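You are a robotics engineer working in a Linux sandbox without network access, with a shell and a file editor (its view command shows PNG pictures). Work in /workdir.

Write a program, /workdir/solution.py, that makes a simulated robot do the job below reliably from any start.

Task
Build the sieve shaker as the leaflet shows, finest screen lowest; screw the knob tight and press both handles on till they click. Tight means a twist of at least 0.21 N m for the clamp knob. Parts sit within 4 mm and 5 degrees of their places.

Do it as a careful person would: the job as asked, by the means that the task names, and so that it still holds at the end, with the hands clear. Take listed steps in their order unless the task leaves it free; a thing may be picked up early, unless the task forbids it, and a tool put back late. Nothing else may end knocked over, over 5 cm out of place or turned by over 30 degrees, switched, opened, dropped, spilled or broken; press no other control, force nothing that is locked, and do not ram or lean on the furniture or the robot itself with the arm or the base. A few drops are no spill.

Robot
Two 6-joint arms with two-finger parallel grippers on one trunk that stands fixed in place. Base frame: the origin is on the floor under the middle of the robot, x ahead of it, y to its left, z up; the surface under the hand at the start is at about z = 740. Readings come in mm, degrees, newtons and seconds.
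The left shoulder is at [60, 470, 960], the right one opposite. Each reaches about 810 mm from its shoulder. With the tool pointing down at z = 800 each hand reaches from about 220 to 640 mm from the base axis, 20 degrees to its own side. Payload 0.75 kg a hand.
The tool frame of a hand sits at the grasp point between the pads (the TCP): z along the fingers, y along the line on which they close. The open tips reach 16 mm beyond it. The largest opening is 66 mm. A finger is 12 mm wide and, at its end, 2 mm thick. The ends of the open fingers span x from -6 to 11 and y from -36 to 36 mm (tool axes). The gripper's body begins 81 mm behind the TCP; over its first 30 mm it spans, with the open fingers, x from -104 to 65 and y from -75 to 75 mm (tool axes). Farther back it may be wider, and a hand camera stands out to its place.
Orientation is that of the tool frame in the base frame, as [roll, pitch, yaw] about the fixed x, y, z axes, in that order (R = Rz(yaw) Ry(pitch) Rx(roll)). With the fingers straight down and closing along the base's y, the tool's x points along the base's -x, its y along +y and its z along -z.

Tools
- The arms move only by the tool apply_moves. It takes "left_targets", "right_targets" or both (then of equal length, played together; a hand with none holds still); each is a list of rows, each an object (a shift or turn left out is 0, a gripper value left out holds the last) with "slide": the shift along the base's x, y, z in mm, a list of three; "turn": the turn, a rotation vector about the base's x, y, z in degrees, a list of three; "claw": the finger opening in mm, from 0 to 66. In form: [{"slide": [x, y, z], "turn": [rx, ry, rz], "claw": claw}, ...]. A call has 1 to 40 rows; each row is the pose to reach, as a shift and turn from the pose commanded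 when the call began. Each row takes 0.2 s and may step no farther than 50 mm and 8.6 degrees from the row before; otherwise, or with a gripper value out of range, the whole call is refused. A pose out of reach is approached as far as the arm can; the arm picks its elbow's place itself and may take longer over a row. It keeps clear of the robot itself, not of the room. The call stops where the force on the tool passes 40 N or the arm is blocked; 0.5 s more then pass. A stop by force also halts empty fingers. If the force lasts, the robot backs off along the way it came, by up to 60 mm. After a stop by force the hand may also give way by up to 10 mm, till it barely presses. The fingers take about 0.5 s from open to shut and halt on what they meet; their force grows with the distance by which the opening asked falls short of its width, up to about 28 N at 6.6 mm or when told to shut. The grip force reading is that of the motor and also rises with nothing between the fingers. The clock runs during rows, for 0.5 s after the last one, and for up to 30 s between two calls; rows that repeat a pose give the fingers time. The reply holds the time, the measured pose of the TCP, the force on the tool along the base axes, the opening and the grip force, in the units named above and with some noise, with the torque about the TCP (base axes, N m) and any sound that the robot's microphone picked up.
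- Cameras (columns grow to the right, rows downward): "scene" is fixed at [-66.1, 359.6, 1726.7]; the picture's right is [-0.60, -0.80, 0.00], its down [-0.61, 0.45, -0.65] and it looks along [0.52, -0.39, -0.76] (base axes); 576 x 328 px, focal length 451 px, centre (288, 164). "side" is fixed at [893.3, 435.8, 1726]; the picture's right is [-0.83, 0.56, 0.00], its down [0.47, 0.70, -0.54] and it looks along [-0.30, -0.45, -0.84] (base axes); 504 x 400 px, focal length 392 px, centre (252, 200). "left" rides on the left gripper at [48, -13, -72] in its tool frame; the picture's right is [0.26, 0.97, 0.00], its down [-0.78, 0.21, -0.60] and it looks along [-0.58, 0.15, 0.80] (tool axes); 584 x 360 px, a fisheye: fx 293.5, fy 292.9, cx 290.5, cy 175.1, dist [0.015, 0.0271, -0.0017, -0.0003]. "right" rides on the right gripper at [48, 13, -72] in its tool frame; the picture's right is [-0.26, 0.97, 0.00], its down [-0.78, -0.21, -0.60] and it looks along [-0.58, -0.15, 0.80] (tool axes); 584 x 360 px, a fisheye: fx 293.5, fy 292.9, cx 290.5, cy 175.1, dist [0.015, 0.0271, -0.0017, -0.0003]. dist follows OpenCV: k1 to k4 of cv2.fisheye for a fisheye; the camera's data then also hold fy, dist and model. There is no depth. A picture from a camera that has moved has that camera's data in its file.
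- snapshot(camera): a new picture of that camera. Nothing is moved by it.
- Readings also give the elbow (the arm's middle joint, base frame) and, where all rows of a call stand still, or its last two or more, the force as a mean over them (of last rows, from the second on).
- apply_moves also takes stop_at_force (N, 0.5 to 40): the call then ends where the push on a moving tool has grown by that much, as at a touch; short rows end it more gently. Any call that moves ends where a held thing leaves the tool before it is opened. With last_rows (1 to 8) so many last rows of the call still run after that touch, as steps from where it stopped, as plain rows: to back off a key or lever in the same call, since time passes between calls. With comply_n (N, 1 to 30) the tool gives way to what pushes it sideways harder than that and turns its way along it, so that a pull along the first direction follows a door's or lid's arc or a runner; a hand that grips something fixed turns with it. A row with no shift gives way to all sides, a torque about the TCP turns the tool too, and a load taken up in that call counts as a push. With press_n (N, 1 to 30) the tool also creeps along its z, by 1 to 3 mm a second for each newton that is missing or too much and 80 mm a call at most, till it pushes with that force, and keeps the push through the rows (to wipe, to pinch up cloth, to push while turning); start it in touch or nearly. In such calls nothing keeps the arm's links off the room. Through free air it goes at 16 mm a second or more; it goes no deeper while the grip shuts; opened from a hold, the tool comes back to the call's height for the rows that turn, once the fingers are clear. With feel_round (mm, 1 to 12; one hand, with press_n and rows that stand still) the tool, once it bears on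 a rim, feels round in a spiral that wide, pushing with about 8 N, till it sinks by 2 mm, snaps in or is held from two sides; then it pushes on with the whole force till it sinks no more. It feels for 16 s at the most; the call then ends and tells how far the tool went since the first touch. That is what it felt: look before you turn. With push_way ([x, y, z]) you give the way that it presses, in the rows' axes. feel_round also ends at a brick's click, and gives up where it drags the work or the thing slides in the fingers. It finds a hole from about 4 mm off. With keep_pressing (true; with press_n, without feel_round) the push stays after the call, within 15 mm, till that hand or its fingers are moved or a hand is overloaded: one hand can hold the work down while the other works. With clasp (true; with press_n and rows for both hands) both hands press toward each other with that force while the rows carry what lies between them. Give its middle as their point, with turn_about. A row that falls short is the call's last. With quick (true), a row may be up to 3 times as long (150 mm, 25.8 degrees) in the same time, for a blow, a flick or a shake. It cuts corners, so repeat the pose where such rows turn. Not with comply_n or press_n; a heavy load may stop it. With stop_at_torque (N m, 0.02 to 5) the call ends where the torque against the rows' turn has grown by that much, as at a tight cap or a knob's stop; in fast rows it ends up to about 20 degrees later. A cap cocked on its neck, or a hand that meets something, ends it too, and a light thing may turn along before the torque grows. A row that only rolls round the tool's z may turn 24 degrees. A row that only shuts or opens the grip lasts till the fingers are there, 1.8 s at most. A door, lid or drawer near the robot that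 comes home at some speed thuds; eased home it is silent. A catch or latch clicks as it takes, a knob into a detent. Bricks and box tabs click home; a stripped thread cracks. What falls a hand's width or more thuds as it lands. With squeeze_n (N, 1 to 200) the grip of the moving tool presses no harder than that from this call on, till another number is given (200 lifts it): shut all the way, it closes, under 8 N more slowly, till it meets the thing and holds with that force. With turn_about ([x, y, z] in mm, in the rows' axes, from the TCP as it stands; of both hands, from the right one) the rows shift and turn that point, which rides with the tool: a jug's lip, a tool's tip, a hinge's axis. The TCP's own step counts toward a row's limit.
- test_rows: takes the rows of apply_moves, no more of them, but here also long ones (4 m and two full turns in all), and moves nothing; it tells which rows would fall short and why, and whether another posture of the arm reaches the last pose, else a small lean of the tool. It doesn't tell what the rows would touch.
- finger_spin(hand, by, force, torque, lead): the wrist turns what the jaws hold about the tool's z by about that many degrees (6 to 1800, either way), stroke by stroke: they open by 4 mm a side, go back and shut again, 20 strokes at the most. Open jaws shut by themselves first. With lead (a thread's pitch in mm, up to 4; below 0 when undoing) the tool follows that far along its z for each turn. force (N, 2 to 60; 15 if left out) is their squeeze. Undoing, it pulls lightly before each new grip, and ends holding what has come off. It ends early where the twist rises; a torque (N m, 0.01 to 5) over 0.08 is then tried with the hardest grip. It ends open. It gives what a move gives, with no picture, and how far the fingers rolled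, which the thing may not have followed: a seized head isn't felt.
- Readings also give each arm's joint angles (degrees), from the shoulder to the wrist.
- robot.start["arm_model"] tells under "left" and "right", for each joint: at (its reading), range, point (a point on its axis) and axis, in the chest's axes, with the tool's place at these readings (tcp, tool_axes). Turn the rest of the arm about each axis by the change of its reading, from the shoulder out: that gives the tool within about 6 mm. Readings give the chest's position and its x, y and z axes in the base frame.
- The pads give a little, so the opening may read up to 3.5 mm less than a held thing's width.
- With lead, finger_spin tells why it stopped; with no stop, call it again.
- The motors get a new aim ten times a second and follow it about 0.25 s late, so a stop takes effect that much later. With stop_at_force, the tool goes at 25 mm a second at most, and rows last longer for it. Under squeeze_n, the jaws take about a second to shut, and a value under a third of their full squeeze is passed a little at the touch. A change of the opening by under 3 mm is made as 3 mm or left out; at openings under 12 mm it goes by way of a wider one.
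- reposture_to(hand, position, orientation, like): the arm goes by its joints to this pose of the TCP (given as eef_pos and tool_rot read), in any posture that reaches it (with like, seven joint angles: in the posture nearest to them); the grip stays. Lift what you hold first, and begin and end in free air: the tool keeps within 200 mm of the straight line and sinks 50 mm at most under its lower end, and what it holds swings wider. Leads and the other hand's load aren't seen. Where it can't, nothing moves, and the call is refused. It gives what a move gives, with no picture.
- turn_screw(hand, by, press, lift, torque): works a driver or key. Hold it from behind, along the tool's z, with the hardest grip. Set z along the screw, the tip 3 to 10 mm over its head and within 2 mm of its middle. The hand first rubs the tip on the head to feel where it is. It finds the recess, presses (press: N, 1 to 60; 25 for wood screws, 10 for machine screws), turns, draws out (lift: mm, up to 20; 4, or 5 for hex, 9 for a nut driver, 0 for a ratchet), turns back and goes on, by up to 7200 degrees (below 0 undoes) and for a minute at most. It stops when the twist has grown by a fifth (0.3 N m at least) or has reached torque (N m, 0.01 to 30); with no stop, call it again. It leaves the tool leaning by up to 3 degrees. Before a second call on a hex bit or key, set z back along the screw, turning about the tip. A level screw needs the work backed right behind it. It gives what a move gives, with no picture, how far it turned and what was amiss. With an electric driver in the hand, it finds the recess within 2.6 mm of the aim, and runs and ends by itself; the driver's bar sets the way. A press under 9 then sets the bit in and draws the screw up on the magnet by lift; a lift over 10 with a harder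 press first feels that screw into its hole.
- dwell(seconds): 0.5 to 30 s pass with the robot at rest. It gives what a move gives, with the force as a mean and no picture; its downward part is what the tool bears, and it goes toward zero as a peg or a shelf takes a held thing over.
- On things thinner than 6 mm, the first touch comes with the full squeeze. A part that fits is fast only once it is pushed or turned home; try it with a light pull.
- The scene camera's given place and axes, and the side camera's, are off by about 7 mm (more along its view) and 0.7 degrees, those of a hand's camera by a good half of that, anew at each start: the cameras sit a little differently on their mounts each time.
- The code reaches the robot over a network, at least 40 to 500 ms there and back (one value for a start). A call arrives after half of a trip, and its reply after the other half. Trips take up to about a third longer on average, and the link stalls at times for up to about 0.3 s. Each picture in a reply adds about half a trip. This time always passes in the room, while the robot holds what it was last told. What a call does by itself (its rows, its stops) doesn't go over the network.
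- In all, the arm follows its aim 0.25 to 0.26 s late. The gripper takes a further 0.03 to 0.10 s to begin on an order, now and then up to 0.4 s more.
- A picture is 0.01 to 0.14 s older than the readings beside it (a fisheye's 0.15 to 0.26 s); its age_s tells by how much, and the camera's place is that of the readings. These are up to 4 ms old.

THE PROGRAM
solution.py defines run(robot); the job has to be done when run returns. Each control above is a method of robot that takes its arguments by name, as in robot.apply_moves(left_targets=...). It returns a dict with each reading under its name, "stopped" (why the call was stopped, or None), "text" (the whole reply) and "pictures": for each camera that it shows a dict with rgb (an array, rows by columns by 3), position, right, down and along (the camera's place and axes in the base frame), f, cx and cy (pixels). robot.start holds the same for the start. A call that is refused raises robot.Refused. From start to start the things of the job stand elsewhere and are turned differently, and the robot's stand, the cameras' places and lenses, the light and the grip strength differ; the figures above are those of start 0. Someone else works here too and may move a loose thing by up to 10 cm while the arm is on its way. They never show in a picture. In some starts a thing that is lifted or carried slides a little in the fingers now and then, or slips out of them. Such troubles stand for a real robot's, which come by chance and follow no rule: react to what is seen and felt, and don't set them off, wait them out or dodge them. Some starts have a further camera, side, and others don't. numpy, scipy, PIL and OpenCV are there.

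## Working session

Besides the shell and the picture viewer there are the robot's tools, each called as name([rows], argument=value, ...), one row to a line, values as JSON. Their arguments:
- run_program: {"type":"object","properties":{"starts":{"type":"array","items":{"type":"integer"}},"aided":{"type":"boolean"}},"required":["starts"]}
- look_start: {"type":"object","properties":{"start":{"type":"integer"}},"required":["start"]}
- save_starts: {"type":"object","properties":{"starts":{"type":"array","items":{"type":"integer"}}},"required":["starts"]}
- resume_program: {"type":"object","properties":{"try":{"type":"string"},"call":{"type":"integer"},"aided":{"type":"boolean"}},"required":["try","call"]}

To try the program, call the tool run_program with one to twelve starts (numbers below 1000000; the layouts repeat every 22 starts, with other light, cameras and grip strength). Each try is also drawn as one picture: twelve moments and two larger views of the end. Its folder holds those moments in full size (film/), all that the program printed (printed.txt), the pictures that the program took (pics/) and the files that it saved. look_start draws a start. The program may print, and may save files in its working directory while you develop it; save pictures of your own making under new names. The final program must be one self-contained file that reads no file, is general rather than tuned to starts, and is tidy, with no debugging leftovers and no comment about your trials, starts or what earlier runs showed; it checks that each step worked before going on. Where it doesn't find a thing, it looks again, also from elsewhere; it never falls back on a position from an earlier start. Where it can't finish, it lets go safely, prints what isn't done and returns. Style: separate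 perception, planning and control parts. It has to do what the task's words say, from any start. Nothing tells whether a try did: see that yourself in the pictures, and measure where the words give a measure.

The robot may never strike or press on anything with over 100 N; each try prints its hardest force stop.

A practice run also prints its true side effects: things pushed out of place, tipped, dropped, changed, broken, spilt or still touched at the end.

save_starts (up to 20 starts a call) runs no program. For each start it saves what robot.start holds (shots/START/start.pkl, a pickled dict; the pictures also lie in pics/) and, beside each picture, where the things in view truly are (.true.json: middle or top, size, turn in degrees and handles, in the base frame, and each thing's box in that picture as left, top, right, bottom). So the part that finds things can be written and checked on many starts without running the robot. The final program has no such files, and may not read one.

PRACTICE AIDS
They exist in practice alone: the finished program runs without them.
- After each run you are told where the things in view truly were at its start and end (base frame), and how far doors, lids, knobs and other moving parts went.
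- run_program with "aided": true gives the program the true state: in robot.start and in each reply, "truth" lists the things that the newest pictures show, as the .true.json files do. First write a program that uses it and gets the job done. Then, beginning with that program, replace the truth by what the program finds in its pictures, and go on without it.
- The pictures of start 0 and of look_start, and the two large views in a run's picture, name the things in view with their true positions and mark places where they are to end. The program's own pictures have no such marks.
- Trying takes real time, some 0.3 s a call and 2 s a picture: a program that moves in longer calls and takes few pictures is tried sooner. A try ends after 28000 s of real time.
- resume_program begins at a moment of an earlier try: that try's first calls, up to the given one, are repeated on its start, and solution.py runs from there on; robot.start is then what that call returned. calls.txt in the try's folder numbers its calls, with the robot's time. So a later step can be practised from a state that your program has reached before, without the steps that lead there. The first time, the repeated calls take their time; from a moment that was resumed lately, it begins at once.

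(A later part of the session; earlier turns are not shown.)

```bash
cd /workdir; cat src/g_task.py
```

```text
# ======================================================================================
# Control: building the shaker
# ======================================================================================

class Builder(Handler):
    """Puts the parts on the base with the right hand, while the left hand's camera watches."""

    TIGHT = 0.37  # N m as read: the twist that is asked for, and a reserve for the wrist's friction
    RIM_BIAS = 1.0  # by how much the watching camera takes a held part for farther off than it is
    HOVER = 18.0

    def __init__(self, robot):
        super().__init__(robot)
        self.mismatches = []

    def sight_base(self):
        """Measures the base anew with the camera of a free hand."""
        world = self.world
        for arm, skip in ((self.right, 0), (self.right, 1), (self.left, 0)):
            self.make_way(arm, world.base.place)
            view = self.view_of(arm, apply(world.base.pose, (0, 0, 60)), 300, 42, skip)
            found = world.fit_base(view)
            self.note("sight", shift=difference(world.base.pose, found.pose), base=(found.edges, found.seen, found.colour))
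            if found.edges > 0.4 and found.seen > 0.33:
                world.put(world.base, upright(found.pose))
                return view
        raise Trouble("the base is not to be seen")

    def watching_view(self, skip=0):
        return self.view_of(self.left, apply(self.world.base.pose, (0, 0, 130)), 310, 31, skip)

    def watch_base(self, socket):
        """Measures the base with the left camera; the held part, seen by both cameras, shows how far the arms disagree."""
        arm, world = self.right, self.world
        for skip in range(2):
            view = self.watching_view(skip)
            base = world.fit_base(view)
            part = fit(view, arm.load, arm.held(), np.array([3, 3, 3, 1, 1, 5]), [(BASE, base.pose)])
            self.note("watch", shift=difference(world.base.pose, base.pose)[[0, 1, 2, 5]], base=(base.edges, base.seen), part=(part.edges, part.seen), mis=arm.held()[:3, 3] - part.pose[:3, 3])
            mismatch = np.median(self.mismatches or [np.zeros(3)], 0)
            if part.edges > 0.5 and part.seen > 0.33:
                mismatch = (arm.held() - part.pose)[:3, 3] + self.RIM_BIAS * direction(bearing(part.pose[:3, 3] - view.eye))
                self.mismatches.append(mismatch)
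            if base.edges > 0.4 and base.seen > 0.4:
                return world.stand_base(shifted(base.pose, mismatch), socket.at(socket.top))
        raise Trouble("the base is not to be seen")

    def on_socket(self, socket, height, frame):
        """The tool's pose that has the held part, turned like this frame, at a height on the socket's axis."""
        return self.right.carrying(pose(apply(self.world.base.pose, socket.at(height)), frame[:3, :3]))

    def hover(self, socket, frame):
        """Carries the held part over its socket and measures both; past a small part the hand's own camera sees the base."""
        arm, world = self.right, self.world
        small = arm.load.shape.radius < 30
        for number in range(4):
            tool = self.on_socket(socket, socket.top + self.HOVER, frame)
            self.travel(arm, tool)
            view = self.check_load(arm)
            base = world.fit(view, world.base, world.base.pose, KNOWN) if small else Fit(world.base.pose)
            self.note("own", shift=difference(world.base.pose, base.pose), base=(base.edges, base.seen)) if small else 0
            if base.edges > 0.42:
                world.stand_base(base.pose, socket.at(socket.top))
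            else:
                self.watch_base(socket)
                if small and not number:
                    continue
            if norm(difference(tool, self.on_socket(socket, socket.top + self.HOVER, frame))[:3]) < 12:
                return
        raise Trouble("the base does not keep still")

    def thread(self, socket, frame):
        """Feels the held part onto the rod or peg; returns the tool's pose for the seat, or None."""
        arm = self.right
        entry, seat = (self.on_socket(socket, height, frame) for height in (socket.entry, socket.seat))
        arm.glide(shifted(entry, 4 * UP), step=6)
        if arm.load.shape is HOOP:
            return seat
        for radius in (1.8, 3.2):
            arm.spiral(entry, 2, -6, radius, 24)
            miss = arm.glide(shifted(entry, -11 * UP), step=4)
            self.note("thread", miss=miss)
            if miss[2] < 5.5:
                return shifted(seat, 0.7 * miss * (1, 1, 0))
            arm.glide(shifted(entry, 5 * UP), step=5)
        arm.glide(self.on_socket(socket, socket.top + self.HOVER, frame))
        return None

    def lower(self, seat):
        """Lets the held part down, wiggling it past any catch and into its seat."""
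        arm = self.right
        for _ in range(9):
            height = arm.pose()[2, 3] - seat[2, 3]
            if height < 14:
                miss = arm.spiral(seat, 7, -4, 2.0, 14)
                self.note("seat", miss=miss, tilt=tilt(arm.held()))
                return
            if arm.glide(shifted(seat, max(height - 36, 7) * UP), step=9)[2] > 6:
                height = arm.pose()[2, 3] - seat[2, 3]
                self.note("CATCH", height=height)
                arm.spiral(seat, height + 1, max(height - 8, 0), 2.2, 18)
        raise Trouble(f"the {arm.load.name} sticks on its way down")

    def is_home(self, frame, socket, leeway=1):
        off = apply(inverse(self.world.base.pose), frame[:3, 3]) - socket.at(socket.seat)
        return max(norm(off[:2]) / 4, abs(off[2]) / 2.6, tilt(frame) / 2.5) < leeway

    def seat_views(self, thing):
        """More pictures of a part on the base: from the left hand if it is watching the rod, then from the right."""
        if thing.shape is not HANDLE:
            yield self.watching_view()
        for skip, dip in enumerate((42, 34, 50)):
            self.make_way(self.right, thing.place)
            yield self.view_of(self.right, thing.place, 280, dip, skip)

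    def check_seat(self, thing, socket, view):
        """Makes sure, in this picture or in further ones, that a part sits on its socket."""
        for view in itertools.chain([view], self.seat_views(thing)):
            found = self.world.fit_seated(view, thing, thing.seat)
            self.note("check", thing.name, off=found.edges and apply(inverse(self.world.base.pose), found.pose[:3, 3]) - socket.at(socket.seat), tilt=found.edges and tilt(found.pose), e=(found.edges, found.seen))
            if found.edges > (0.4 if thing.shape is HANDLE else 0.48) and self.is_home(found.pose, socket):
                return
            if found.edges > 0.6 and found.seen > 0.6 and not self.is_home(found.pose, socket, 2):
                thing.pose = found.pose
                raise Trouble(f"the {thing.name} sits askew")
        self.sight_base()
        self.find(thing)
        raise Trouble(f"the {thing.name} is not to be seen on its place")

    def ways_onto(self, thing, socket):
        """The ways to mount a thing; while the socket is out of reach, the base is brought nearer."""
        for _ in range(8):
            if mounts := self.planner.mounts(self.right.model, thing, socket):
                return mounts
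            self.tow(600 if thing.shape is HANDLE else 520)
        raise Trouble("the base cannot be brought within reach")

    def put_on(self, thing, socket):
        arm = self.right
        mounts = self.ways_onto(thing, socket)
        frame = mounts[self.fetch(thing, mounts)].frame
        self.link.clicked = False
        for _ in range(3):
            self.hover(socket, frame)
            seat = self.thread(socket, frame)
            if seat is not None:
                self.lower(seat)
                return self.release(arm)
        raise Trouble(f"the {thing.name} does not go on")

    def mount(self, things, socket):
        """Seats the nearest loose one of these things on a socket."""
        world = self.world
        thing = min((thing for thing in things if thing.on_base is None),
                    key=lambda thing: np.inf if thing.pose is None else norm((thing.place - apply(world.base.pose, socket.at(0)))[:2]))
        thing.seat = socket.at(socket.seat)
        if thing.pose is None or not self.is_home(thing.pose, socket):
            self.put_on(thing, socket)
            view = self.look(self.right)
        else:
            view = self.view_of(self.right, thing.place, 240, 42)
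        self.check_seat(thing, socket, view)
        world.attach(thing, pose(thing.seat))
        socket.part = thing

    def tow(self, farthest):
        """Pulls the base by a peg to within this distance of the right shoulder, or first moves a thing that lies in its way."""
        arm, world, planner = self.right, self.world, self.planner
        self.park(self.left)
        tools, swept, blocking = planner.tow(arm.model, farthest)
        if tools is None:
            raise Trouble("the base cannot be brought within reach")
        if blocking:
            return self.rearrange(blocking[0], keep_clear=[(BASE, frame) for frame in swept])
        peg = planner.near_peg(arm.model)
        self.travel(arm, backed(tools[0], PEG_HOLD.standoff), PEG_HOLD.opening)
        base = world.fit_base(self.look(arm))
        if base.edges > 0.42:
            world.stand_base(base.pose, apply(inverse(world.base.pose), peg + BASE.PEG_TOP * UP))
        shift = planner.near_peg(arm.model) - peg
        self.note("peg", shift=shift, base=(base.edges, base.seen))
        if norm(shift) > 12:
            return
        peg, tools = peg + shift, [shifted(tool, shift) for tool in tools]
        arm.settle(tools[0], step=10)
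        if not 3 < arm.grip(0) < 12:
            raise Trouble("the fingers missed the peg")
        miss = arm.trace([blend(one, other, share) for one, other in zip(tools, tools[1:]) for share in (0.5, 1)])
        arm.glide(shifted(tools[-1], -0.8 * miss * (1, 1, 0)), step=8)
        tool = arm.pose()
        self.note("towed", miss=miss, left=tool[:3, 3] - tools[-1][:3, 3], f=arm.reading("force"))
        world.put(world.base, planner.towed(peg, (apply(tool, PEG_HOLD.pad) - peg) * (1, 1, 0))[-1])
        arm.let_go(PEG_HOLD.opening)
        arm.retreat(PEG_HOLD.standoff)
        self.sight_base()

    def wound_back(self, place):
        """The knob's pose at this place for which the upright wrist has a whole stroke before it."""
        return facing(place, bearing(place - self.right.model.shoulder) + 140)

    def leave_knob(self, frame):
        """Notes that the knob is on the rod with this pose."""
        on_base = inverse(self.world.base.pose) @ frame
        self.world.attach(self.world.knob, upright(on_base, on_base[2, 3]))
        self.right.load = None

    def start_knob(self, socket):
        """Sets the knob on the rod and gives it a first turn; it has caught if it ends lower than it rests on the rod's tip."""
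        arm, knob = self.right, self.world.knob
        self.fetch(knob, self.ways_onto(knob, socket))
        for radius in (1.8, 3.0, 2.4, 3.6):
            frame = self.wound_back(self.world.base.place)
            self.hover(socket, frame)
            entry = self.on_socket(socket, socket.entry, frame)
            beside = shifted(entry, 6.5 * entry[:3, 1])
            arm.glide(shifted(beside, 4 * UP), step=6)
            on_tip = arm.glide(shifted(beside, -4 * UP), step=3)[2] - 4
            arm.trace([shifted(beside, 4 * UP), shifted(entry, 4 * UP)])
            miss = arm.spiral(entry, on_tip + 2, on_tip - 6, radius, 24)
            arm.press(arm.pose(), [4])
            self.leave_knob(arm.held())
            arm.roll(295)
            self.note("knob entry", miss=miss, on_tip=on_tip, z=arm.pose()[2, 3] - entry[2, 3], f=arm.reading("force"))
            if arm.pose()[2, 3] < entry[2, 3] + on_tip - 1.8:
                return self.leave_knob(arm.held())
            arm.roll(-310)
            arm.load, knob.pose, knob.on_base = knob, None, None
            arm.glide(shifted(arm.pose(), self.HOVER * UP), step=6)
        raise Trouble("the knob does not go onto the rod")

    def regrip_knob(self):
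        """With the hand over the knob: opens the fingers, winds the wrist back and takes the knob by its flats."""
        arm, knob, hold = self.right, self.world.knob, HOLDS[KNOB]
        wound = self.wound_back(knob.place)
        guess = spun(wound, wrapped(bearing(knob.pose[:, 0]) - bearing(wound[:, 0]), KNOB.period))
        arm.let_go(hold.opening)
        arm.roll(wrapped(bearing(knob.place - arm.model.shoulder) - bearing(guess[:, 1])) - arm.joints()[5])
        found = fit(self.look(arm), knob, guess, np.array([2.5, 2.5, 2.5, 0.5, 0.5, 12]))
        self.note("regrip", d=difference(guess, found.pose), e=found.edges, z=found.pose[2, 3])
        if found.edges < 0.45:
            arm.retreat(35)
            raise Trouble("the knob is not to be seen on the rod")
        frame = upright(found.pose, found.pose[2, 3])
        arm.settle(hold.tool(frame, UPRIGHT_GRIP))
        arm.load_pose = inverse(arm.pose()) @ frame
        self.note("in hand", at=arm.load_pose[:3, 3])
        arm.load_pose[1, 3] = 0
        if abs(arm.grip(0) - hold.width) > 5.5:
            raise Trouble("the fingers missed the knob")

    def tighten(self):
        """Turns on in small steps; tells whether the knob got tight."""
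        arm, twists = self.right, []
        while arm.joints()[5] < 158:
            arm.roll(8)
            twists.append(arm.twist())
            self.note("tight", tw=twists[-1], q=arm.joints()[5], lag=arm.model.read_joints(arm.aim)[5] - arm.joints()[5], z=arm.pose()[2, 3])
            if len(twists) > 1 and np.mean(twists[-2:]) > self.TIGHT or len(twists) > 14 and np.median(twists[-7:]) > 0.8 * self.TIGHT:
                return True
            if len(twists) > 2 and max(twists[-2:]) < 0.11:
                break
        return False

    def stroke(self):
        """Turns the knob as far as the wrist goes, bearing down so that the base keeps still; tells whether it got tight."""
        arm, tight = self.right, False
        arm.press(arm.pose(), [5, 9, 9])
        while not tight and arm.joints()[5] < 135:
            arm.roll(23)
            self.note("tw", tw=arm.twist(), z=arm.pose()[2, 3], f=arm.reading("force")[2])
            tight = arm.twist() > 0.16 and self.tighten()
        self.leave_knob(arm.held())
        return tight

    def rejoin_knob(self):
        """Looks whether the knob is still on the rod; if so, brings the open hand over it."""
        arm, world, knob, hold = self.right, self.world, self.world.knob, HOLDS[KNOB]
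        found = world.fit_seated(self.view_of(arm, knob.place, 220, 42), knob, knob.on_base[:3, 3])
        self.note("rejoin", e=found.edges, at=found.edges and found.pose[:3, 3])
        if found.edges > 0.42:
            self.leave_knob(found.pose)
            self.travel(arm, backed(hold.tool(self.wound_back(knob.place), UPRIGHT_GRIP), 30), hold.opening)
        else:
            knob.on_base = None
            self.find(knob)

    def screw_knob(self, socket):
        arm, knob = self.right, self.world.knob
        if knob.on_base is not None:
            self.rejoin_knob()
        if knob.on_base is None:
            self.start_knob(socket)
        for _ in range(12):
            self.regrip_knob()
            if self.stroke():
                arm.let_go(HOLDS[KNOB].opening)
                arm.retreat(40)
                self.world.attach(knob, pose(socket.at(socket.seat), knob.on_base[:3, :3]))
                socket.part = knob
                return
        raise Trouble("the knob does not get tight")

    def press_home(self, socket):
        """Pushes a handle down with the shut fingertips until it clicks."""
        arm, handle = self.right, socket.part
        if self.link.clicked:
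            return
        choices = self.planner.choices(arm.model, handle, handle.pose, hold=FINGERTIP_PRESS)
        if not choices:
            raise Trouble("the fingertips do not reach the handle's top")
        grip = min(choices, key=lambda grip: choices[grip].cost)
        tool = FINGERTIP_PRESS.tool(shifted(choices[grip].frame, 2 * UP), grip)
        arm.grip(0)
        self.travel(arm, shifted(tool, 22 * UP))
        arm.trace([shifted(tool, height * UP) for height in (14, 7, 3, 0)])
        for forces in ((6, 12, 18, 22, 22), (26, 30, 30, 30), (34, 38, 38, 38), (42, 46, 46, 46)):
            arm.press(tool, forces)
            self.note("press", f=arm.reading("force"), m=arm.pose()[:3, 3] - tool[:3, 3])
            if self.link.clicked:
                break
        arm.press(tool, (16, 6, 0))
        arm.glide(shifted(tool, 25 * UP))
        if not self.link.clicked:
            raise Trouble("the handle does not click")

    def inspect(self, sockets):
        """A last look at the whole shaker and at the parts on these sockets."""
        view = self.sight_base()
        for socket in sockets:
            found = self.world.fit_seated(view, socket.part, socket.at(socket.seat))
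            self.note("last", socket.part.name, off=found.edges and apply(inverse(self.world.base.pose), found.pose[:3, 3]) - socket.at(socket.seat), e=(found.edges, found.seen))
            if found.seen > 0.4 and not (found.edges > 0.33 and self.is_home(found.pose, socket)):
                raise Trouble(f"the {socket.part.name} does not look right")

    def steps(self):
        """The job as (what is to be done, method, arguments)."""
        world = self.world
        knob, handles = Socket(185), [Socket(BASE.DECK, 0, peg, BASE.PEG_TOP) for peg in BASE.pegs]
        steps = [("finding the parts", self.survey), ("pan", self.mount, [world.pan], Socket(BASE.DECK))]
        for level, screen in enumerate(world.screens):
            steps += [(screen.name, self.mount, [screen], Socket(45.2 + 33.8 * level, 4.5)),
                      (f"hoop {level + 1}", self.mount, world.hoops, Socket(54 + 33.8 * level))]
        steps += [("cover", self.mount, [world.cover], Socket(146, 6)), ("washer", self.mount, [world.washer], Socket(175)),
                  ("knob", self.screw_knob, knob), ("a look at the pegs", self.sight_base)]
        for number, socket in enumerate(handles, 1):
            steps += [(f"handle {number}", self.mount, world.handles, socket), (f"pressing handle {number} home", self.press_home, socket)]
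        return steps + [("last look", self.inspect, [knob] + handles)]

    def attempt(self, step, *arguments):
        """Does a step; after a mishap it frees the hands, measures the base and tries again."""
        for number in range(5):
            try:
                if number:
                    self.free_hands()
                if number and self.world.base.pose is not None:
                    self.sight_base()
                return step(*arguments)
            except Trouble as trouble:
                self.note("TROUBLE", str(trouble))
                last = trouble
        raise last

    def withdraw(self):
        """Frees both hands and takes them clear, as far as that can be done."""
        for action, *arguments in ((self.free_hands,), (self.park, self.right), (self.park, self.left)):
            try:
                action(*arguments)
            except Trouble as trouble:
                print(f"While withdrawing: {trouble}.")


def run(robot):
    builder = Builder(robot)
    steps = builder.steps()
    for index, (_, step, *arguments) in enumerate(steps):
        try:
            builder.attempt(step, *arguments)
        except Trouble as trouble:
            print(f"Stopped, as {trouble}. Not done: {', '.join(name for name, *_ in steps[index:])}.")
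            break
    else:
        print("The sieve shaker is built.")
    builder.withdraw()
```

```bash
cd /workdir; cat src/f_skills.py
```

```text
# ======================================================================================
# Control: looking, fetching and setting down
# ======================================================================================

class Handler:
    """Finds parts with the hand cameras and moves them about the table."""

    # Tool position, heading, lean and finger opening.
    SURVEY = {"left": [((350, 100, 990), -35, 15, 66), ((330, 190, 930), -60, 12, 50), ((440, 230, 970), -10, 14, 36),
                       ((430, 340, 930), -25, 25, 66), ((330, 330, 960), 5, 5, 50), ((300, 260, 900), -35, 30, 66)],
              "right": [((400, -400, 990), -15, 8, 66), ((470, -430, 930), 10, 22, 50), ((420, -300, 960), 35, 5, 36),
                        ((400, -200, 1000), 25, 18, 66), ((330, -130, 960), 55, 10, 50), ((340, -380, 900), 60, 25, 66)]}

    def __init__(self, robot):
        self.link = Link(robot)
        self.left, self.right = self.arms = [Arm(self.link, side) for side in ("left", "right")]
        self.world = World([arm.model for arm in self.arms])
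        self.planner = Planner(self.world)

    def other(self, arm):
        return self.left if arm is self.right else self.right

    def nearer_arm(self, place):
        return min((arm for arm in self.arms if arm.load is None), key=lambda arm: norm(place - arm.model.shoulder))

    def look(self, arm):
        view = View(self.link.picture(arm.side), arm.model, arm.joints(), arm.width())
        view.mask_robot(self.other(arm).balls())
        view.table_tone = self.world.table_tones.get(arm.model)
        view.held = [(holder.load.shape, holder.held()) for holder in self.arms if holder.load]
        return view

    def travel(self, arm, tool, claw=None, insist=True):
        """Takes the hand to a pose along a planned path; if there is none, it makes room and plans again."""
        arm.anchor()
        goal = arm.model.joints_for(tool)
        if arm.model.room(goal) < -5:
            raise Trouble(f"a pose lies beyond the {arm.side} arm's reach")
        hand = arm.hand_balls(max(arm.width(), claw or 0))
        path = self.planner.route(arm.model, arm.joints(), goal, hand, self.other(arm).balls(), 28 if arm.load else 42)
        if path is not None:
            return arm.follow(path, claw, relax=True)
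        if not insist:
            raise Trouble(f"the {arm.side} arm has no free path")
        self.note("NO PATH", arm.side)
        if self.other(arm).load is None:
            self.park(self.other(arm), insist=False)
        if arm.load is None and arm.pose()[2, 3] < 950:
            arm.retreat(40)
        self.travel(arm, tool, claw, insist=False)

    def park(self, arm, insist=True):
        tool = pose((300, -410 * arm.model.sign, 1000), tool_axes(10 * arm.model.sign, 10))
        if norm(arm.pose()[:3, 3] - tool[:3, 3]) > 20:
            self.travel(arm, tool, insist=insist)

    def make_way(self, arm, place):
        """Parks the other arm if it is idle and near a place where this one is to work."""
        balls = self.other(arm).balls()
        if self.other(arm).load is None and (np.linalg.norm(balls[:, :2] - place[:2], axis=1) - balls[:, 3]).min() < 220:
            self.park(self.other(arm))

    def survey_views(self, arm):
        views = []
        for position, heading, lean, opening in self.SURVEY[arm.side]:
            tool = pose(position, tool_axes(heading, lean))
            if np.isfinite(self.planner.cost(arm.model, [tool], arm.hand_balls(66), (), self.other(arm).balls())):
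                self.travel(arm, tool, opening)
                views.append(self.look(arm))
        self.park(arm)
        return views

    def survey(self):
        """Calibrates both arms and finds the parts."""
        views = []
        for arm in self.arms:
            other_arm = self.other(arm).balls()
            own = self.survey_views(arm)
            measure_seat(arm.model, own)
            for view in own:
                view.mask_robot(other_arm)
            views += own
        self.world.survey(views)
        self.note("survey", missing=str([thing.name for thing in self.world.things if thing.pose is None]))
        if self.world.base.pose is None or len(self.world.located()) < len(self.world.things) - 3:
            raise Trouble("the parts cannot be made out")

    def view_of(self, arm, target, distance, dip, skip=0):
        """A picture of the target from one of the viewpoints that leave the other arm room to work."""
        other_arm = self.other(arm).balls()
        other_arm[other_arm[:, 3] > 1, 3] += 50
        tools = list(itertools.islice(self.planner.viewpoints(arm.model, target, distance, dip, other_arm), skip + 1))
        if tools:
            self.travel(arm, tools[-1], 66)
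        return self.look(arm)

    def searches(self, thing):
        """Sets of pictures in which to look for a thing: first round its old place, then of the whole table."""
        if thing.pose is not None:
            arm = self.nearer_arm(thing.place)
            self.make_way(arm, thing.place)
            yield [self.view_of(arm, thing.place, 330, dip, skip) for skip, dip in ((3, 44), (0, 64), (4, 50))]
        for arm in self.arms:
            if arm.load is None:
                self.make_way(arm, np.array([450, 0]))
                yield self.survey_views(arm)

    def find(self, thing):
        if not any(self.world.search(views, thing, anyhow=True) for views in self.searches(thing)):
            raise Trouble(f"the {thing.name} cannot be found")
        self.note("found", thing.name, at=thing.place, tilt=tilt(thing.pose))

    def approach(self, arm, thing, grip):
        """Brings the open hand before a thing and measures it; tells whether it lay where it was thought to."""
        hold = HOLDS[thing.shape]
        self.make_way(arm, thing.place)
        expected = self.planner.picks(arm.model, thing, [grip])[grip].frame
        before = backed(hold.tool(expected, grip), hold.standoff)
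        self.travel(arm, before, hold.opening)
        view = self.look(arm)
        if not (self.world.track(view, thing) or thing.stands and self.world.search([view], thing)):
            self.find(thing)
        way = difference(expected, thing.pose)
        self.note("approach" if norm(way[:3]) < 10 else "MOVED", thing.name, arm.side, grip, d=thing.place - expected[:3, 3])
        if norm(way[:3]) > 10 or tilt(inverse(expected) @ thing.pose) > 12:
            return False
        spin = bearing((inverse(thing.pose) @ expected)[:, 0])
        thing.pose = spun(thing.pose, spin - (wrapped(spin, KNOB.period) if thing is self.world.knob and not is_lying(thing.pose) else 0))
        if norm(arm.pose()[:3, 3] - before[:3, 3]) > 15:
            self.travel(arm, before, hold.opening)
        return True

    def take(self, arm, thing, grip):
        """From before a thing: closes on it and lifts it."""
        hold = HOLDS[thing.shape]
        tool, rise = hold.tool(thing.pose, grip), self.planner.rise(thing, thing.pose)
        arm.settle(tool, step=10)
        if not max(hold.width - 5, 2) < arm.grip(0) < hold.width + 5.5:
            arm.let_go(hold.opening)
            arm.retreat(hold.standoff)
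            self.find(thing)
            raise Trouble(f"the fingers missed the {thing.name}")
        arm.load, arm.load_grip, arm.load_pose = thing, grip, inverse(tool) @ thing.pose
        thing.pose = None
        arm.glide(shifted(tool, rise * UP))

    def check_load(self, arm):
        """Measures how the held thing lies in the fingers; returns the picture."""
        thing = arm.load
        if not arm.holds():
            raise Trouble(f"the {thing.name} has left the fingers")
        view = self.look(arm)
        found = fit(view, thing, arm.held(), IN_HAND)
        if found.edges < 0.5:
            found = max(found, fit(view, thing, arm.held(), 2.2 * IN_HAND), key=lambda found: found.edges)
        self.note("load", d=difference(arm.held(), found.pose), e=(found.edges, found.seen), w=arm.width())
        if found.edges > 0.35:
            arm.load_pose = inverse(arm.pose()) @ found.pose
        return view

    def release(self, arm):
        """Opens the fingers and draws them back."""
        hold = HOLDS[arm.load.shape]
        arm.load.pose, arm.load = arm.held(), None
        arm.let_go(hold.opening)
        arm.retreat(hold.standoff)

    def set_down(self, arm, frame):
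        """Puts the held thing on the table; one that has swivelled far in the fingers is left to tip back by itself."""
        def squared(found):
            return frame @ upright(inverse(frame) @ found, 0)

        def clearance(tool):
            return thing.shape.radius * np.sin(np.radians(tilt(inverse(frame) @ tool @ arm.load_pose)))

        thing = arm.load
        planned = HOLDS[thing.shape].tool(frame, arm.load_grip)
        self.make_way(arm, frame[:3, 3])
        self.travel(arm, shifted(planned, (LIFT + clearance(planned)) * UP))
        self.check_load(arm)
        level = arm.carrying(pose(frame[:3, 3], squared(arm.held())[:3, :3]))
        tool = blend(planned, level, min(1, 8 / max(norm(difference(planned, level)[3:]), 1)))
        tool = shifted(tool, (frame - tool @ arm.load_pose)[:3, 3] + clearance(tool) * UP)
        arm.glide(shifted(tool, 20 * UP))
        arm.trace([shifted(tool, height * UP) for height in (10, 4, 1, -2)])
        self.release(arm)
        thing.pose = squared(thing.pose)
        if not self.world.track(self.look(arm), thing):
            self.find(thing)

    def rake(self, thing):
        """Draws a thing nearer that lies too far off to be taken; tells whether there is a way to."""
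        arm = self.nearer_arm(thing.place)
        tools = self.planner.rake(arm.model, thing)
        if tools is None:
            return False
        self.note("RAKE", thing.name, at=thing.place)
        self.make_way(arm, thing.place)
        arm.grip(0)
        self.travel(arm, tools[0])
        for tool in tools[1:]:
            arm.glide(tool, step=8)
        thing.pose = shifted(thing.pose, tools[-1][:3, 3] - tools[0][:3, 3])
        self.find(thing)
        return True

    def shift(self, thing, wanted, keep_clear):
        """Moves a thing toward a free spot where the right hand gets it with a wanted grip; tells whether there is a way to."""
        wanted = wanted or {grip: Choice(0, None) for grip in HOLDS[thing.shape].grips[:1]}
        ways = [(*self.planner.shift(arm.model, thing, self.right.model, wanted, keep_clear), arm) for arm in self.arms]
        _, grip, frame, arm = min(ways, key=lambda way: way[0])
        if grip is not None and self.approach(arm, thing, grip):
            self.make_way(arm, frame[:3, 3])
            self.take(arm, thing, grip)
            self.set_down(arm, frame)
        return grip is not None

    def rearrange(self, thing, wanted=None, keep_clear=()):
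        """Shifts a thing; where no hand gets at it, draws it nearer or moves a neighbour away."""
        if self.shift(thing, wanted, keep_clear) or self.rake(thing):
            return
        self.note("HEMMED", thing.name)
        neighbours = sorted(self.world.loose([thing]), key=lambda other: norm(other.place - thing.place) - other.shape.radius)
        if not any(self.shift(other, None, [(HAND_ROOM, upright(thing.pose)), *keep_clear]) for other in neighbours[:3]):
            raise Trouble(f"neither hand can take the {thing.name}")

    def fetch(self, thing, wanted):
        """Gets a thing into the right hand with one of the wanted grips, which it returns."""
        if thing.pose is None:
            self.find(thing)
        for _ in range(10):
            grip = self.planner.common_grip(self.planner.picks(self.right.model, thing, list(wanted)), wanted)[1]
            if grip is None:
                self.rearrange(thing, wanted)
            elif self.approach(self.right, thing, grip):
                self.take(self.right, thing, grip)
                return grip
        raise Trouble(f"the {thing.name} could not be fetched")

    def put_aside(self, arm):
        """Sets the held thing on a free spot; a handle that may be fast on its peg is let go there."""
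        thing = arm.load
        rise = self.planner.rise(thing, arm.held())
        if thing.shape is HANDLE and rise > LIFT + 12:
            return self.release(arm)
        if rise > LIFT:
            arm.glide(shifted(arm.pose(), rise * UP), step=8)
        for spot in itertools.islice(self.planner.free_spots(thing, arm.model.shoulder + (400, 250 * arm.model.sign, 0)), 40):
            for choice in self.planner.choices(arm.model, thing, spot, [arm.load_grip]).values():
                return self.set_down(arm, choice.frame)
        raise Trouble(f"there is no room to set the {thing.name} down")

    def free_hands(self):
        """After a mishap: opens the hands, sets down what they hold and finds what they have lost."""
        for arm in self.arms:
            thing = arm.load
            if thing is not None and arm.holds():
                self.put_aside(arm)
                continue
            if thing is not None:
                thing.pose, arm.load = upright(arm.held()), None
            if arm.shut:
                arm.let_go(min(arm.width() + 20, 66))
                arm.retreat(35)
            if thing is not None:
                self.find(thing)

    def note(self, *a, **k):
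        pass
```

```bash
cd /workdir; cat src/d_planning.py
```

```text
# ======================================================================================
# Planning
# ======================================================================================

class Hold:
    """How a part is held: the tool's point `pad` meets it at `height`, and `aside` from its axis.

    A grip is the fingers' lean and the side of the axis; the fingers close along the part's x.
    """

    SPARE_GRIPS = [(lean, 0) for lean in (55, -42, 90, -90, -65, 115, 135, -135, -148)]  # for a part that has fallen over

    def __init__(self, pad, height, width, leans, aside=0.0, standoff=70.0):
        self.pad, self.height, self.width, self.aside = np.array(pad, float), height, width, aside
        self.opening, self.standoff = width + 20, standoff
        self.grips = list(itertools.product(leans, (-1, 1) if aside else (0,)))
        self.rank = collections.defaultdict(lambda: len(leans), zip(leans, itertools.count()))

    def tool(self, frame, grip):
        """The tool's pose on a part that has this pose."""
        lean, side = grip
        axes = tool_axes(90, lean)
        return frame @ pose(np.array([-side * self.aside, 0, self.height]) - axes @ self.pad, axes)


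class KnobHold(Hold):
    """Held upright, the knob lies on the axis of the wrist's roll."""

    def tool(self, frame, grip):
        return super().tool(frame, grip) @ pose((self.pad[0] if grip == UPRIGHT_GRIP else 0, 0, 0))


HOLDS = {PAN: Hold((4, 0, 7), 20.5, 20, (53, 56, 50, 44, 36)),
         SCREEN: Hold((4, 0, 7), 22, 22, (45, 52, 38, 58, 30)),
         COVER: Hold((4, 0, 7), 21.5, 31, (45, 52, 38, 58, 30)),
         HOOP: Hold((4, 0, 7), 20, 5.5, (45, 52, 38, 58, 30), aside=52.2),
         WASHER: Hold((6, 0, 11), 7, 28, (38, 45, 30, 20)),
         KNOB: KnobHold((4, 0, 11), 20, 33, (0, 20, 35, 48), standoff=50),
         HANDLE: Hold((4, 0, 7), 36, 27, (45, 52, 38, 60, 30, 20))}
PEG_HOLD = Hold((4, 0, 9), BASE.PEG_TOP - 7, 8, (40, 30, 48, 20))
FINGERTIP_PRESS = Hold((4, 0, 15.3), HANDLE.height, -20, (0, 8, 16, 24), standoff=30)
UPRIGHT_GRIP = (0, 0)
LIFT = 30.0
HAND_ROOM = Shape(rings=[], walls=[], solids=[(0, 110, 0, 20)], skin=[], around=[])

Choice = collections.namedtuple("Choice", "cost frame")


class Socket:
    """A part's place on the rod or on a peg: the height of its foot there, and how deep its bore lies over its foot."""

    def __init__(self, seat, recess=0.0, centre=(0.0, 0.0), top=BASE.ROD_TOP):
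        self.seat, self.entry, self.centre, self.top = seat, top - recess, centre, top
        self.part = None

    def at(self, height):
        return np.array([*self.centre, height])


def facing(place, heading):
    """The upright pose of a part that the fingers take along this heading."""
    return pose(place, about_z(heading - 90))


def eased(rows):
    """Shares of a way, one a row, that start and end slowly."""
    time = np.linspace(0, 1, int(1.3 * rows) + 2)[1:]
    return time - 0.5 * np.sin(2 * np.pi * time) / (2 * np.pi)


def leg(model, first, last, step):
    """Joint readings, one a row, that take the tool straight where the wrist allows it, and else along an arc."""
    ends = model.read_pose(first), model.read_pose(last)
    way = difference(*ends)
    rows = max(norm(way[:3]) / step, norm(way[3:]) / 6, abs(last - first).max() / 10)
    path = [model.read_joints(blend(*ends, share)) for share in eased(rows)]
    if min(map(model.room, path)) > min(model.room(first), model.room(last), 0) - 4 and abs(np.diff([first] + path, axis=0)).max() < 22:
        return path
    arc = [model.read_pose(first + share * (last - first)) for share in np.linspace(0, 1, 5)]
    moves = np.array([difference(one, other) for one, other in zip(arc, arc[1:])])
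    rows = max(rows, 4 * np.linalg.norm(moves[:, :3], axis=1).max() / step, 4 * np.linalg.norm(moves[:, 3:], axis=1).max() / 6)
    return list(first + eased(rows)[:, None] * (last - first))


class Planner:
    """Chooses holds, free spots, viewpoints and paths that keep clear of all that the world holds."""

    MARGIN = 25.0

    def __init__(self, world):
        self.world = world

    def gaps(self, balls, besides=(), other_arm=None):
        """For each set of balls, its clearance from the table, the leaflet, each near thing and the other arm."""
        points, radii = balls[..., :3], balls[..., 3]
        distances = [points[..., 2] - TABLE, self.world.leaflet_gap(points) - 5]
        for thing in self.world.located(besides):
            if (np.linalg.norm(points[..., :2] - thing.place[:2], axis=-1) - radii).min() < thing.shape.radius + 100:
                distances.append(thing.shape.distance(apply(inverse(thing.pose), points)))
        if other_arm is not None:
            some = np.vstack([other_arm[other_arm[:, 3] > 1], other_arm[other_arm[:, 3] <= 1][::6]])
            distances.append((np.linalg.norm(points[..., None, :] - some[:, :3], axis=-1) - some[:, 3]).min(-1) - 20)
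        return (np.array(distances) - radii).min(-1)

    def cost(self, model, tools, hand, besides=(), other_arm=None):
        """Zero where the arm reaches these poses with room all round; infinite where it cannot take them."""
        joints = [model.joints_for(tool) for tool in tools]
        room = min(map(model.room, joints))
        if room < 0:
            return np.inf
        gaps = self.gaps(np.array([arm_balls(model, stop, hand) for stop in joints]), besides, other_arm).min(1)
        if gaps.min() < 0.5:
            return np.inf
        return (np.maximum(14 - gaps, 0) ** 2).sum() / 12 + max(12 - room, 0) ** 2 / 20

    def rise(self, thing, frame):
        """How far a thing has to be lifted from this pose to come free of the rod and the pegs."""
        foot = apply(inverse(self.world.base.pose), frame[:3, 3])
        posts = [((0, 0), BASE.ROD_TOP)] + [(peg, BASE.PEG_TOP) for peg in BASE.pegs]
        return LIFT + max([0] + [top - foot[2] for centre, top in posts if norm(foot[:2] - centre) < thing.shape.radius])

    def is_hidden(self, thing, place, eye):
        """Whether another thing stands between the eye and a small thing at this place."""
        frames = [(other.shape, inverse(other.pose)) for other in self.world.located([thing]) if thing.shape.radius < 30]
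        return any(shape.hides(apply(frame, [place]), apply(frame, eye), 4)[0] for shape, frame in frames if shape is not BASE)

    def choices(self, model, thing, frame, grips=None, hold=None, spins=None):
        """For each grip, the best turn of the thing about its axis for the hand to take it from this pose or leave it there."""
        hold = hold or HOLDS[thing.shape]
        hand = gripper_balls(model, hold.opening)
        lying = is_lying(frame)
        ahead = bearing((-UP if lying else direction(bearing(frame[:3, 3] - model.shoulder))) @ frame[:3, :3]) - 90
        swings = (0, -9, 9) if lying else np.arange(-80, 81, 10) if spins is None else wrapped(spins - ahead)
        heights = np.arange(self.rise(thing, frame) if hold is not FINGERTIP_PRESS else 0, 0, -35)
        best = {}
        for grip, swing in itertools.product(hold.grips if grips is None else grips, swings):
            turned = spun(frame, ahead + swing + 180 * (lying and grip[0] < 0))
            tool = hold.tool(turned, grip)
            stops = [backed(tool, share * hold.standoff) for share in (0, 0.5, 1)] + [shifted(tool, height * UP) for height in heights]
            cost = self.cost(model, stops, hand, [thing]) + (swing / 40) ** 2 + 0.5 * hold.rank[grip[0]]
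            if cost < best.get(grip, (np.inf,))[0]:
                cost += 6 * self.is_hidden(thing, apply(frame, hold.height * UP), apply(stops[2], model.seat()[:3, 3]))
            if cost < best.get(grip, (np.inf,))[0]:
                best[grip] = Choice(cost, turned)
        return best

    def picks(self, model, thing, grips=None):
        """The ways to take a thing from where it is; the knob is taken by its flats unless it lies on one."""
        flats = np.arange(0, 360, 60) if thing.shape is KNOB else None
        return self.choices(model, thing, upright(thing.pose) if thing.stands else thing.pose, grips, spins=flats)

    def mounts(self, model, thing, socket):
        """The ways to lower a thing onto its socket; the knob has to lie along the wrist's roll."""
        seat = pose(apply(self.world.base.pose, socket.at(socket.seat)))
        return self.choices(model, thing, seat, [UPRIGHT_GRIP] if thing.shape is KNOB else None)

    @staticmethod
    def common_grip(takes, leaves):
        """The cheapest grip that serves at both ends, with its cost."""
        return min(((takes[grip].cost + leaves[grip].cost, grip) for grip in takes if grip in leaves), default=(np.inf, None))

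    def free_spots(self, thing, near, keep_clear=()):
        """Places on the table with room for the thing, the roomier and the nearer to the given point first."""
        spots = np.mgrid[390:680:15, -600:400:15, TABLE:TABLE + 1].reshape(3, -1).T
        bodies = [(other.shape, other.pose) for other in self.world.located([thing])] + list(keep_clear)
        room = np.min([self.world.leaflet_gap(spots)] + [shape.distance(apply(inverse(frame), spots + 5 * UP)) for shape, frame in bodies], 0)
        room -= thing.shape.radius
        penalty = np.linalg.norm(spots[:, :2] - near[:2], axis=1) + 4 * np.maximum(45 - room, 0)
        penalty[room < 10] = np.inf
        while np.isfinite(penalty.min()):
            spot = spots[penalty.argmin()]
            yield pose(spot)
            penalty[np.linalg.norm(spots - spot, axis=1) < 25] = np.inf

    def shift(self, model, thing, taker, wanted, keep_clear=()):
        """How one arm can set the thing where the taker gets it with a wanted grip: cost, grip and new pose.

        A fallen thing that cannot be stood up at once is laid so that it can be stood up next.
        """
        hold, found = HOLDS[thing.shape], []
        fallen = tilt(thing.pose) > 60
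        takes = self.picks(model, thing, hold.grips + hold.SPARE_GRIPS * fallen)
        near = (model.shoulder + taker.shoulder) / 2 + ((340, 60, 0) if model is not taker else (400, 150 * model.sign, 0))
        spots = list(itertools.islice(self.free_spots(thing, near, keep_clear), 30 if takes else 0))
        next_grips = {grip: Choice(0, None) for grip in hold.grips}
        for frame in spots + [spot @ rest for spot in spots[:15] for rest in on_its_side(thing.shape, 45) * fallen]:
            leaves = self.choices(model, thing, frame, list(takes))
            cost, grip = self.common_grip(takes, leaves)
            if grip is not None:
                then = wanted if is_standing(frame) else next_grips
                cost += self.common_grip(self.choices(taker, thing, frame, list(then)), then)[0] + 20 * (then is next_grips)
            if np.isfinite(cost):
                found.append((cost, grip, leaves[grip].frame))
            if len(found) == 3 + 3 * fallen:
                break
        return min(found, key=lambda way: way[0], default=(np.inf, None, None))

    def rake(self, model, thing):
        """Tool poses that set the shut fingertips on a wide thing's near rim and draw it nearer, or None."""
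        _, radius, _, rim = thing.shape.solids[0]
        hand, others, ways = gripper_balls(model, 0), self.world.located([thing]), []
        for veer, lean, swing, length in itertools.product((0, -30, 30), (50, 57, 42), (0, 25, -25, 45, -45), (80, 45)):
            heading = bearing(thing.place - model.shoulder) + veer
            pull, axes = -direction(heading), tool_axes(heading + swing, lean)
            tool = pose(thing.place + (radius - 11) * pull + (rim - 2) * UP - axes @ FINGERTIP_PRESS.pad, axes)
            tools = [shifted(tool, shift) for shift in (35 * UP, 0, length * pull, length * pull + 35 * UP)]
            end = thing.place + length * pull + 5 * UP
            if all(other.shape.distance(apply(inverse(other.pose), end)) > thing.shape.radius for other in others):
                ways.append((self.cost(model, tools, hand, [thing]) + abs(veer) / 10 - length / 10, tools))
        cost, tools = min(ways, key=lambda way: way[0], default=(np.inf, None))
        return tools if np.isfinite(cost) and radius > 40 else None

    def viewpoints(self, model, target, distance, dip, other_arm):
        """Poses from which the hand's camera looks down at the target between the open fingers."""
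        hand = gripper_balls(model, 66)
        for swing in (0, 25, -25, 50, -50):
            heading = bearing(target - model.shoulder) + swing
            sight = about_z(heading) @ about_y(dip)[:, 0]
            axes = tool_axes(heading + 9 * model.sign, 62 - dip)
            tools = [pose(target - (distance + more) * sight - axes @ model.seat()[:3, 3], axes) for more in range(0, 300, 30)]
            yield from itertools.islice((tool for tool in tools if self.cost(model, [tool], hand, (), other_arm) < 3), 1)

    @staticmethod
    def raised(model, joints, height, back):
        """The joints that hold the tool at least this high and this much nearer to the shoulder, or nearer still if need be."""
        tool = model.true_pose(joints)
        inward = -direction(bearing(tool[:3, 3] - model.shoulder))
        for more in range(0, 160, 20):
            found = model.joints_for(shifted(tool, max(height - tool[2, 3], 0) * UP + (back + more) * inward))
            if model.room(found) > 0:
                return found
        return joints

    def detours(self, model, start, goal):
        """Lists of stops between start and goal, the shortest first."""
        yield []
        for height, back in ((880, 0), (930, 0), (930, 50), (980, 0), (980, 60), (1030, 0), (1030, 80)):
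            up, over = self.raised(model, start, height, back), self.raised(model, goal, height, 0)
            yield from ([up], [over], [up, over])
            if back:
                yield [up, self.raised(model, goal, height, back)]
        chance = np.random.default_rng(0)
        for _ in range(30):
            up, over = (self.raised(model, end, chance.uniform(820, 1060), chance.uniform(0, 80)) for end in (start, goal))
            yield [up, np.clip((up + over) / 2 + chance.normal((0, -10, 10, 0, 0, 0), 12), model.LOW, model.HIGH), over]

    def route(self, model, start, goal, hand, other_arm, step):
        """Rows of joints for a short way with a margin all round, or None; near its ends the margin may be less."""
        def rows(stops, step):
            return [joints for first, last in zip(stops, stops[1:]) for joints in leg(model, first, last, step)]

        best = (np.inf, None)
        for vias in self.detours(model, start, goal):
            stops = [start, *vias, goal]
            path = [start] + rows(stops, 20)
            places = np.array([model.read_pose(joints)[:3, 3] for joints in path])
            length = np.linalg.norm(np.diff(places, axis=0), axis=1).sum()
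            if length > best[0] - 30:
                continue
            gaps = self.gaps(np.array([arm_balls(model, joints, hand) for joints in path]), (), other_arm)
            from_start, from_goal = (np.linalg.norm(places - end, axis=1) for end in places[[0, -1]])
            needed = np.minimum(np.minimum(gaps[:, :1] + 0.2 * from_start, gaps[:, -1:] + 0.2 * from_goal) - 1.5, self.MARGIN)
            lack = np.maximum(needed - gaps, 0)
            if (lack < np.maximum(0.5 * needed, 2)).all():
                best = min(best, (length + 40 * lack.max(), stops), key=lambda way: way[0])
                if not lack.any() and len(vias) < 2:
                    break
        return best[1] and rows(best[1], step)

    def near_peg(self, model):
        base = self.world.base
        return min((apply(base.pose, [*peg, 0]) for peg in BASE.pegs), key=lambda peg: norm(peg - model.shoulder))

    def towed(self, peg, pull):
        """The poses through which the base trails when a peg is pulled along a line."""
        frame = self.world.base.pose
        on_base = apply(inverse(frame), peg)
        poses = []
        for share in np.linspace(0, 1, int(norm(pull) / 20) + 2)[1:]:
            tail = apply(frame, -on_base)
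            axes = about_z(bearing(peg + share * pull - tail) - bearing(on_base))
            frame = pose(peg + share * pull - axes @ on_base, axes)
            poses.append(frame)
        return poses

    def tows(self, model, farthest):
        """Pulls on the near peg that leave the base across the arm and within reach: penalty, end, swept poses, things in the way."""
        peg, loose = self.near_peg(model), self.world.loose()
        outline = BASE.edges(UP * 1e4)[0][:, :2]
        outline = np.c_[outline, np.full(len(outline), 5)]
        ways = []
        for end in np.mgrid[440:660:20, -560:-140:20, TABLE:TABLE + 1].reshape(3, -1).T:
            swept = self.towed(peg, end - peg)
            reach = norm((swept[-1][:3, 3] - model.shoulder)[:2])
            rim = np.array([apply(frame, outline) for frame in swept])
            if not 440 < reach < farthest or rim[..., 0].min() < 350 or norm(end - peg) < 20:
                continue
            if self.world.leaflet_gap(rim).min() < min(12, self.world.leaflet_gap(rim[0]).min()) or self.world.leaflet_gap(swept[-1][:3, 3]) < 150:
                continue
            blocking = [thing for thing in loose if min(BASE.distance(apply(inverse(frame), thing.place + 5 * UP)) for frame in swept)
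                        < thing.shape.radius + 14]
            askew = abs(wrapped(bearing(swept[-1][:, 0]) - bearing(swept[-1][:3, 3] - model.shoulder) - 90, 180))
            ways.append((10 * len(blocking) + askew / 8 + (askew / 20) ** 2 + norm(end - peg) / 40, end, swept, blocking))
        return sorted(ways, key=lambda way: way[0])

    def towing_hand(self, model, frame, place, grip, swing, blocking):
        """The cost and the pose of the hand on the peg at this place, were the base to have this pose."""
        base, now = self.world.base, self.world.base.pose
        tool = PEG_HOLD.tool(facing(place, bearing(place - model.shoulder) + swing), grip)
        self.world.put(base, frame)
        cost = self.cost(model, [tool, backed(tool, PEG_HOLD.standoff)], gripper_balls(model, PEG_HOLD.opening), blocking)
        self.world.put(base, now)
        return Choice(cost + (swing / 40) ** 2, tool)

    def tow(self, model, farthest):
        """The best way to tow the base: hand poses, swept poses and things in the way."""
        best = (np.inf, None, None, None)
        for (penalty, end, swept, blocking), grip in itertools.product(self.tows(model, farthest)[:16], PEG_HOLD.grips):
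            if penalty + 3 > best[0]:
                break
            stops = list(zip([self.world.base.pose] + swept, np.linspace(self.near_peg(model), end, len(swept) + 1)))
            first, last = (min(range(-60, 61, 15), key=lambda swing: self.towing_hand(model, *stop, grip, swing, blocking).cost)
                           for stop in (stops[0], stops[-1]))
            costs, tools = zip(*(self.towing_hand(model, *stop, grip, swing, blocking)
                                 for stop, swing in zip(stops, np.linspace(first, last, len(stops)))))
            best = min(best, (penalty + max(costs), tools, swept, blocking), key=lambda way: way[0])
        return best[1:]
```

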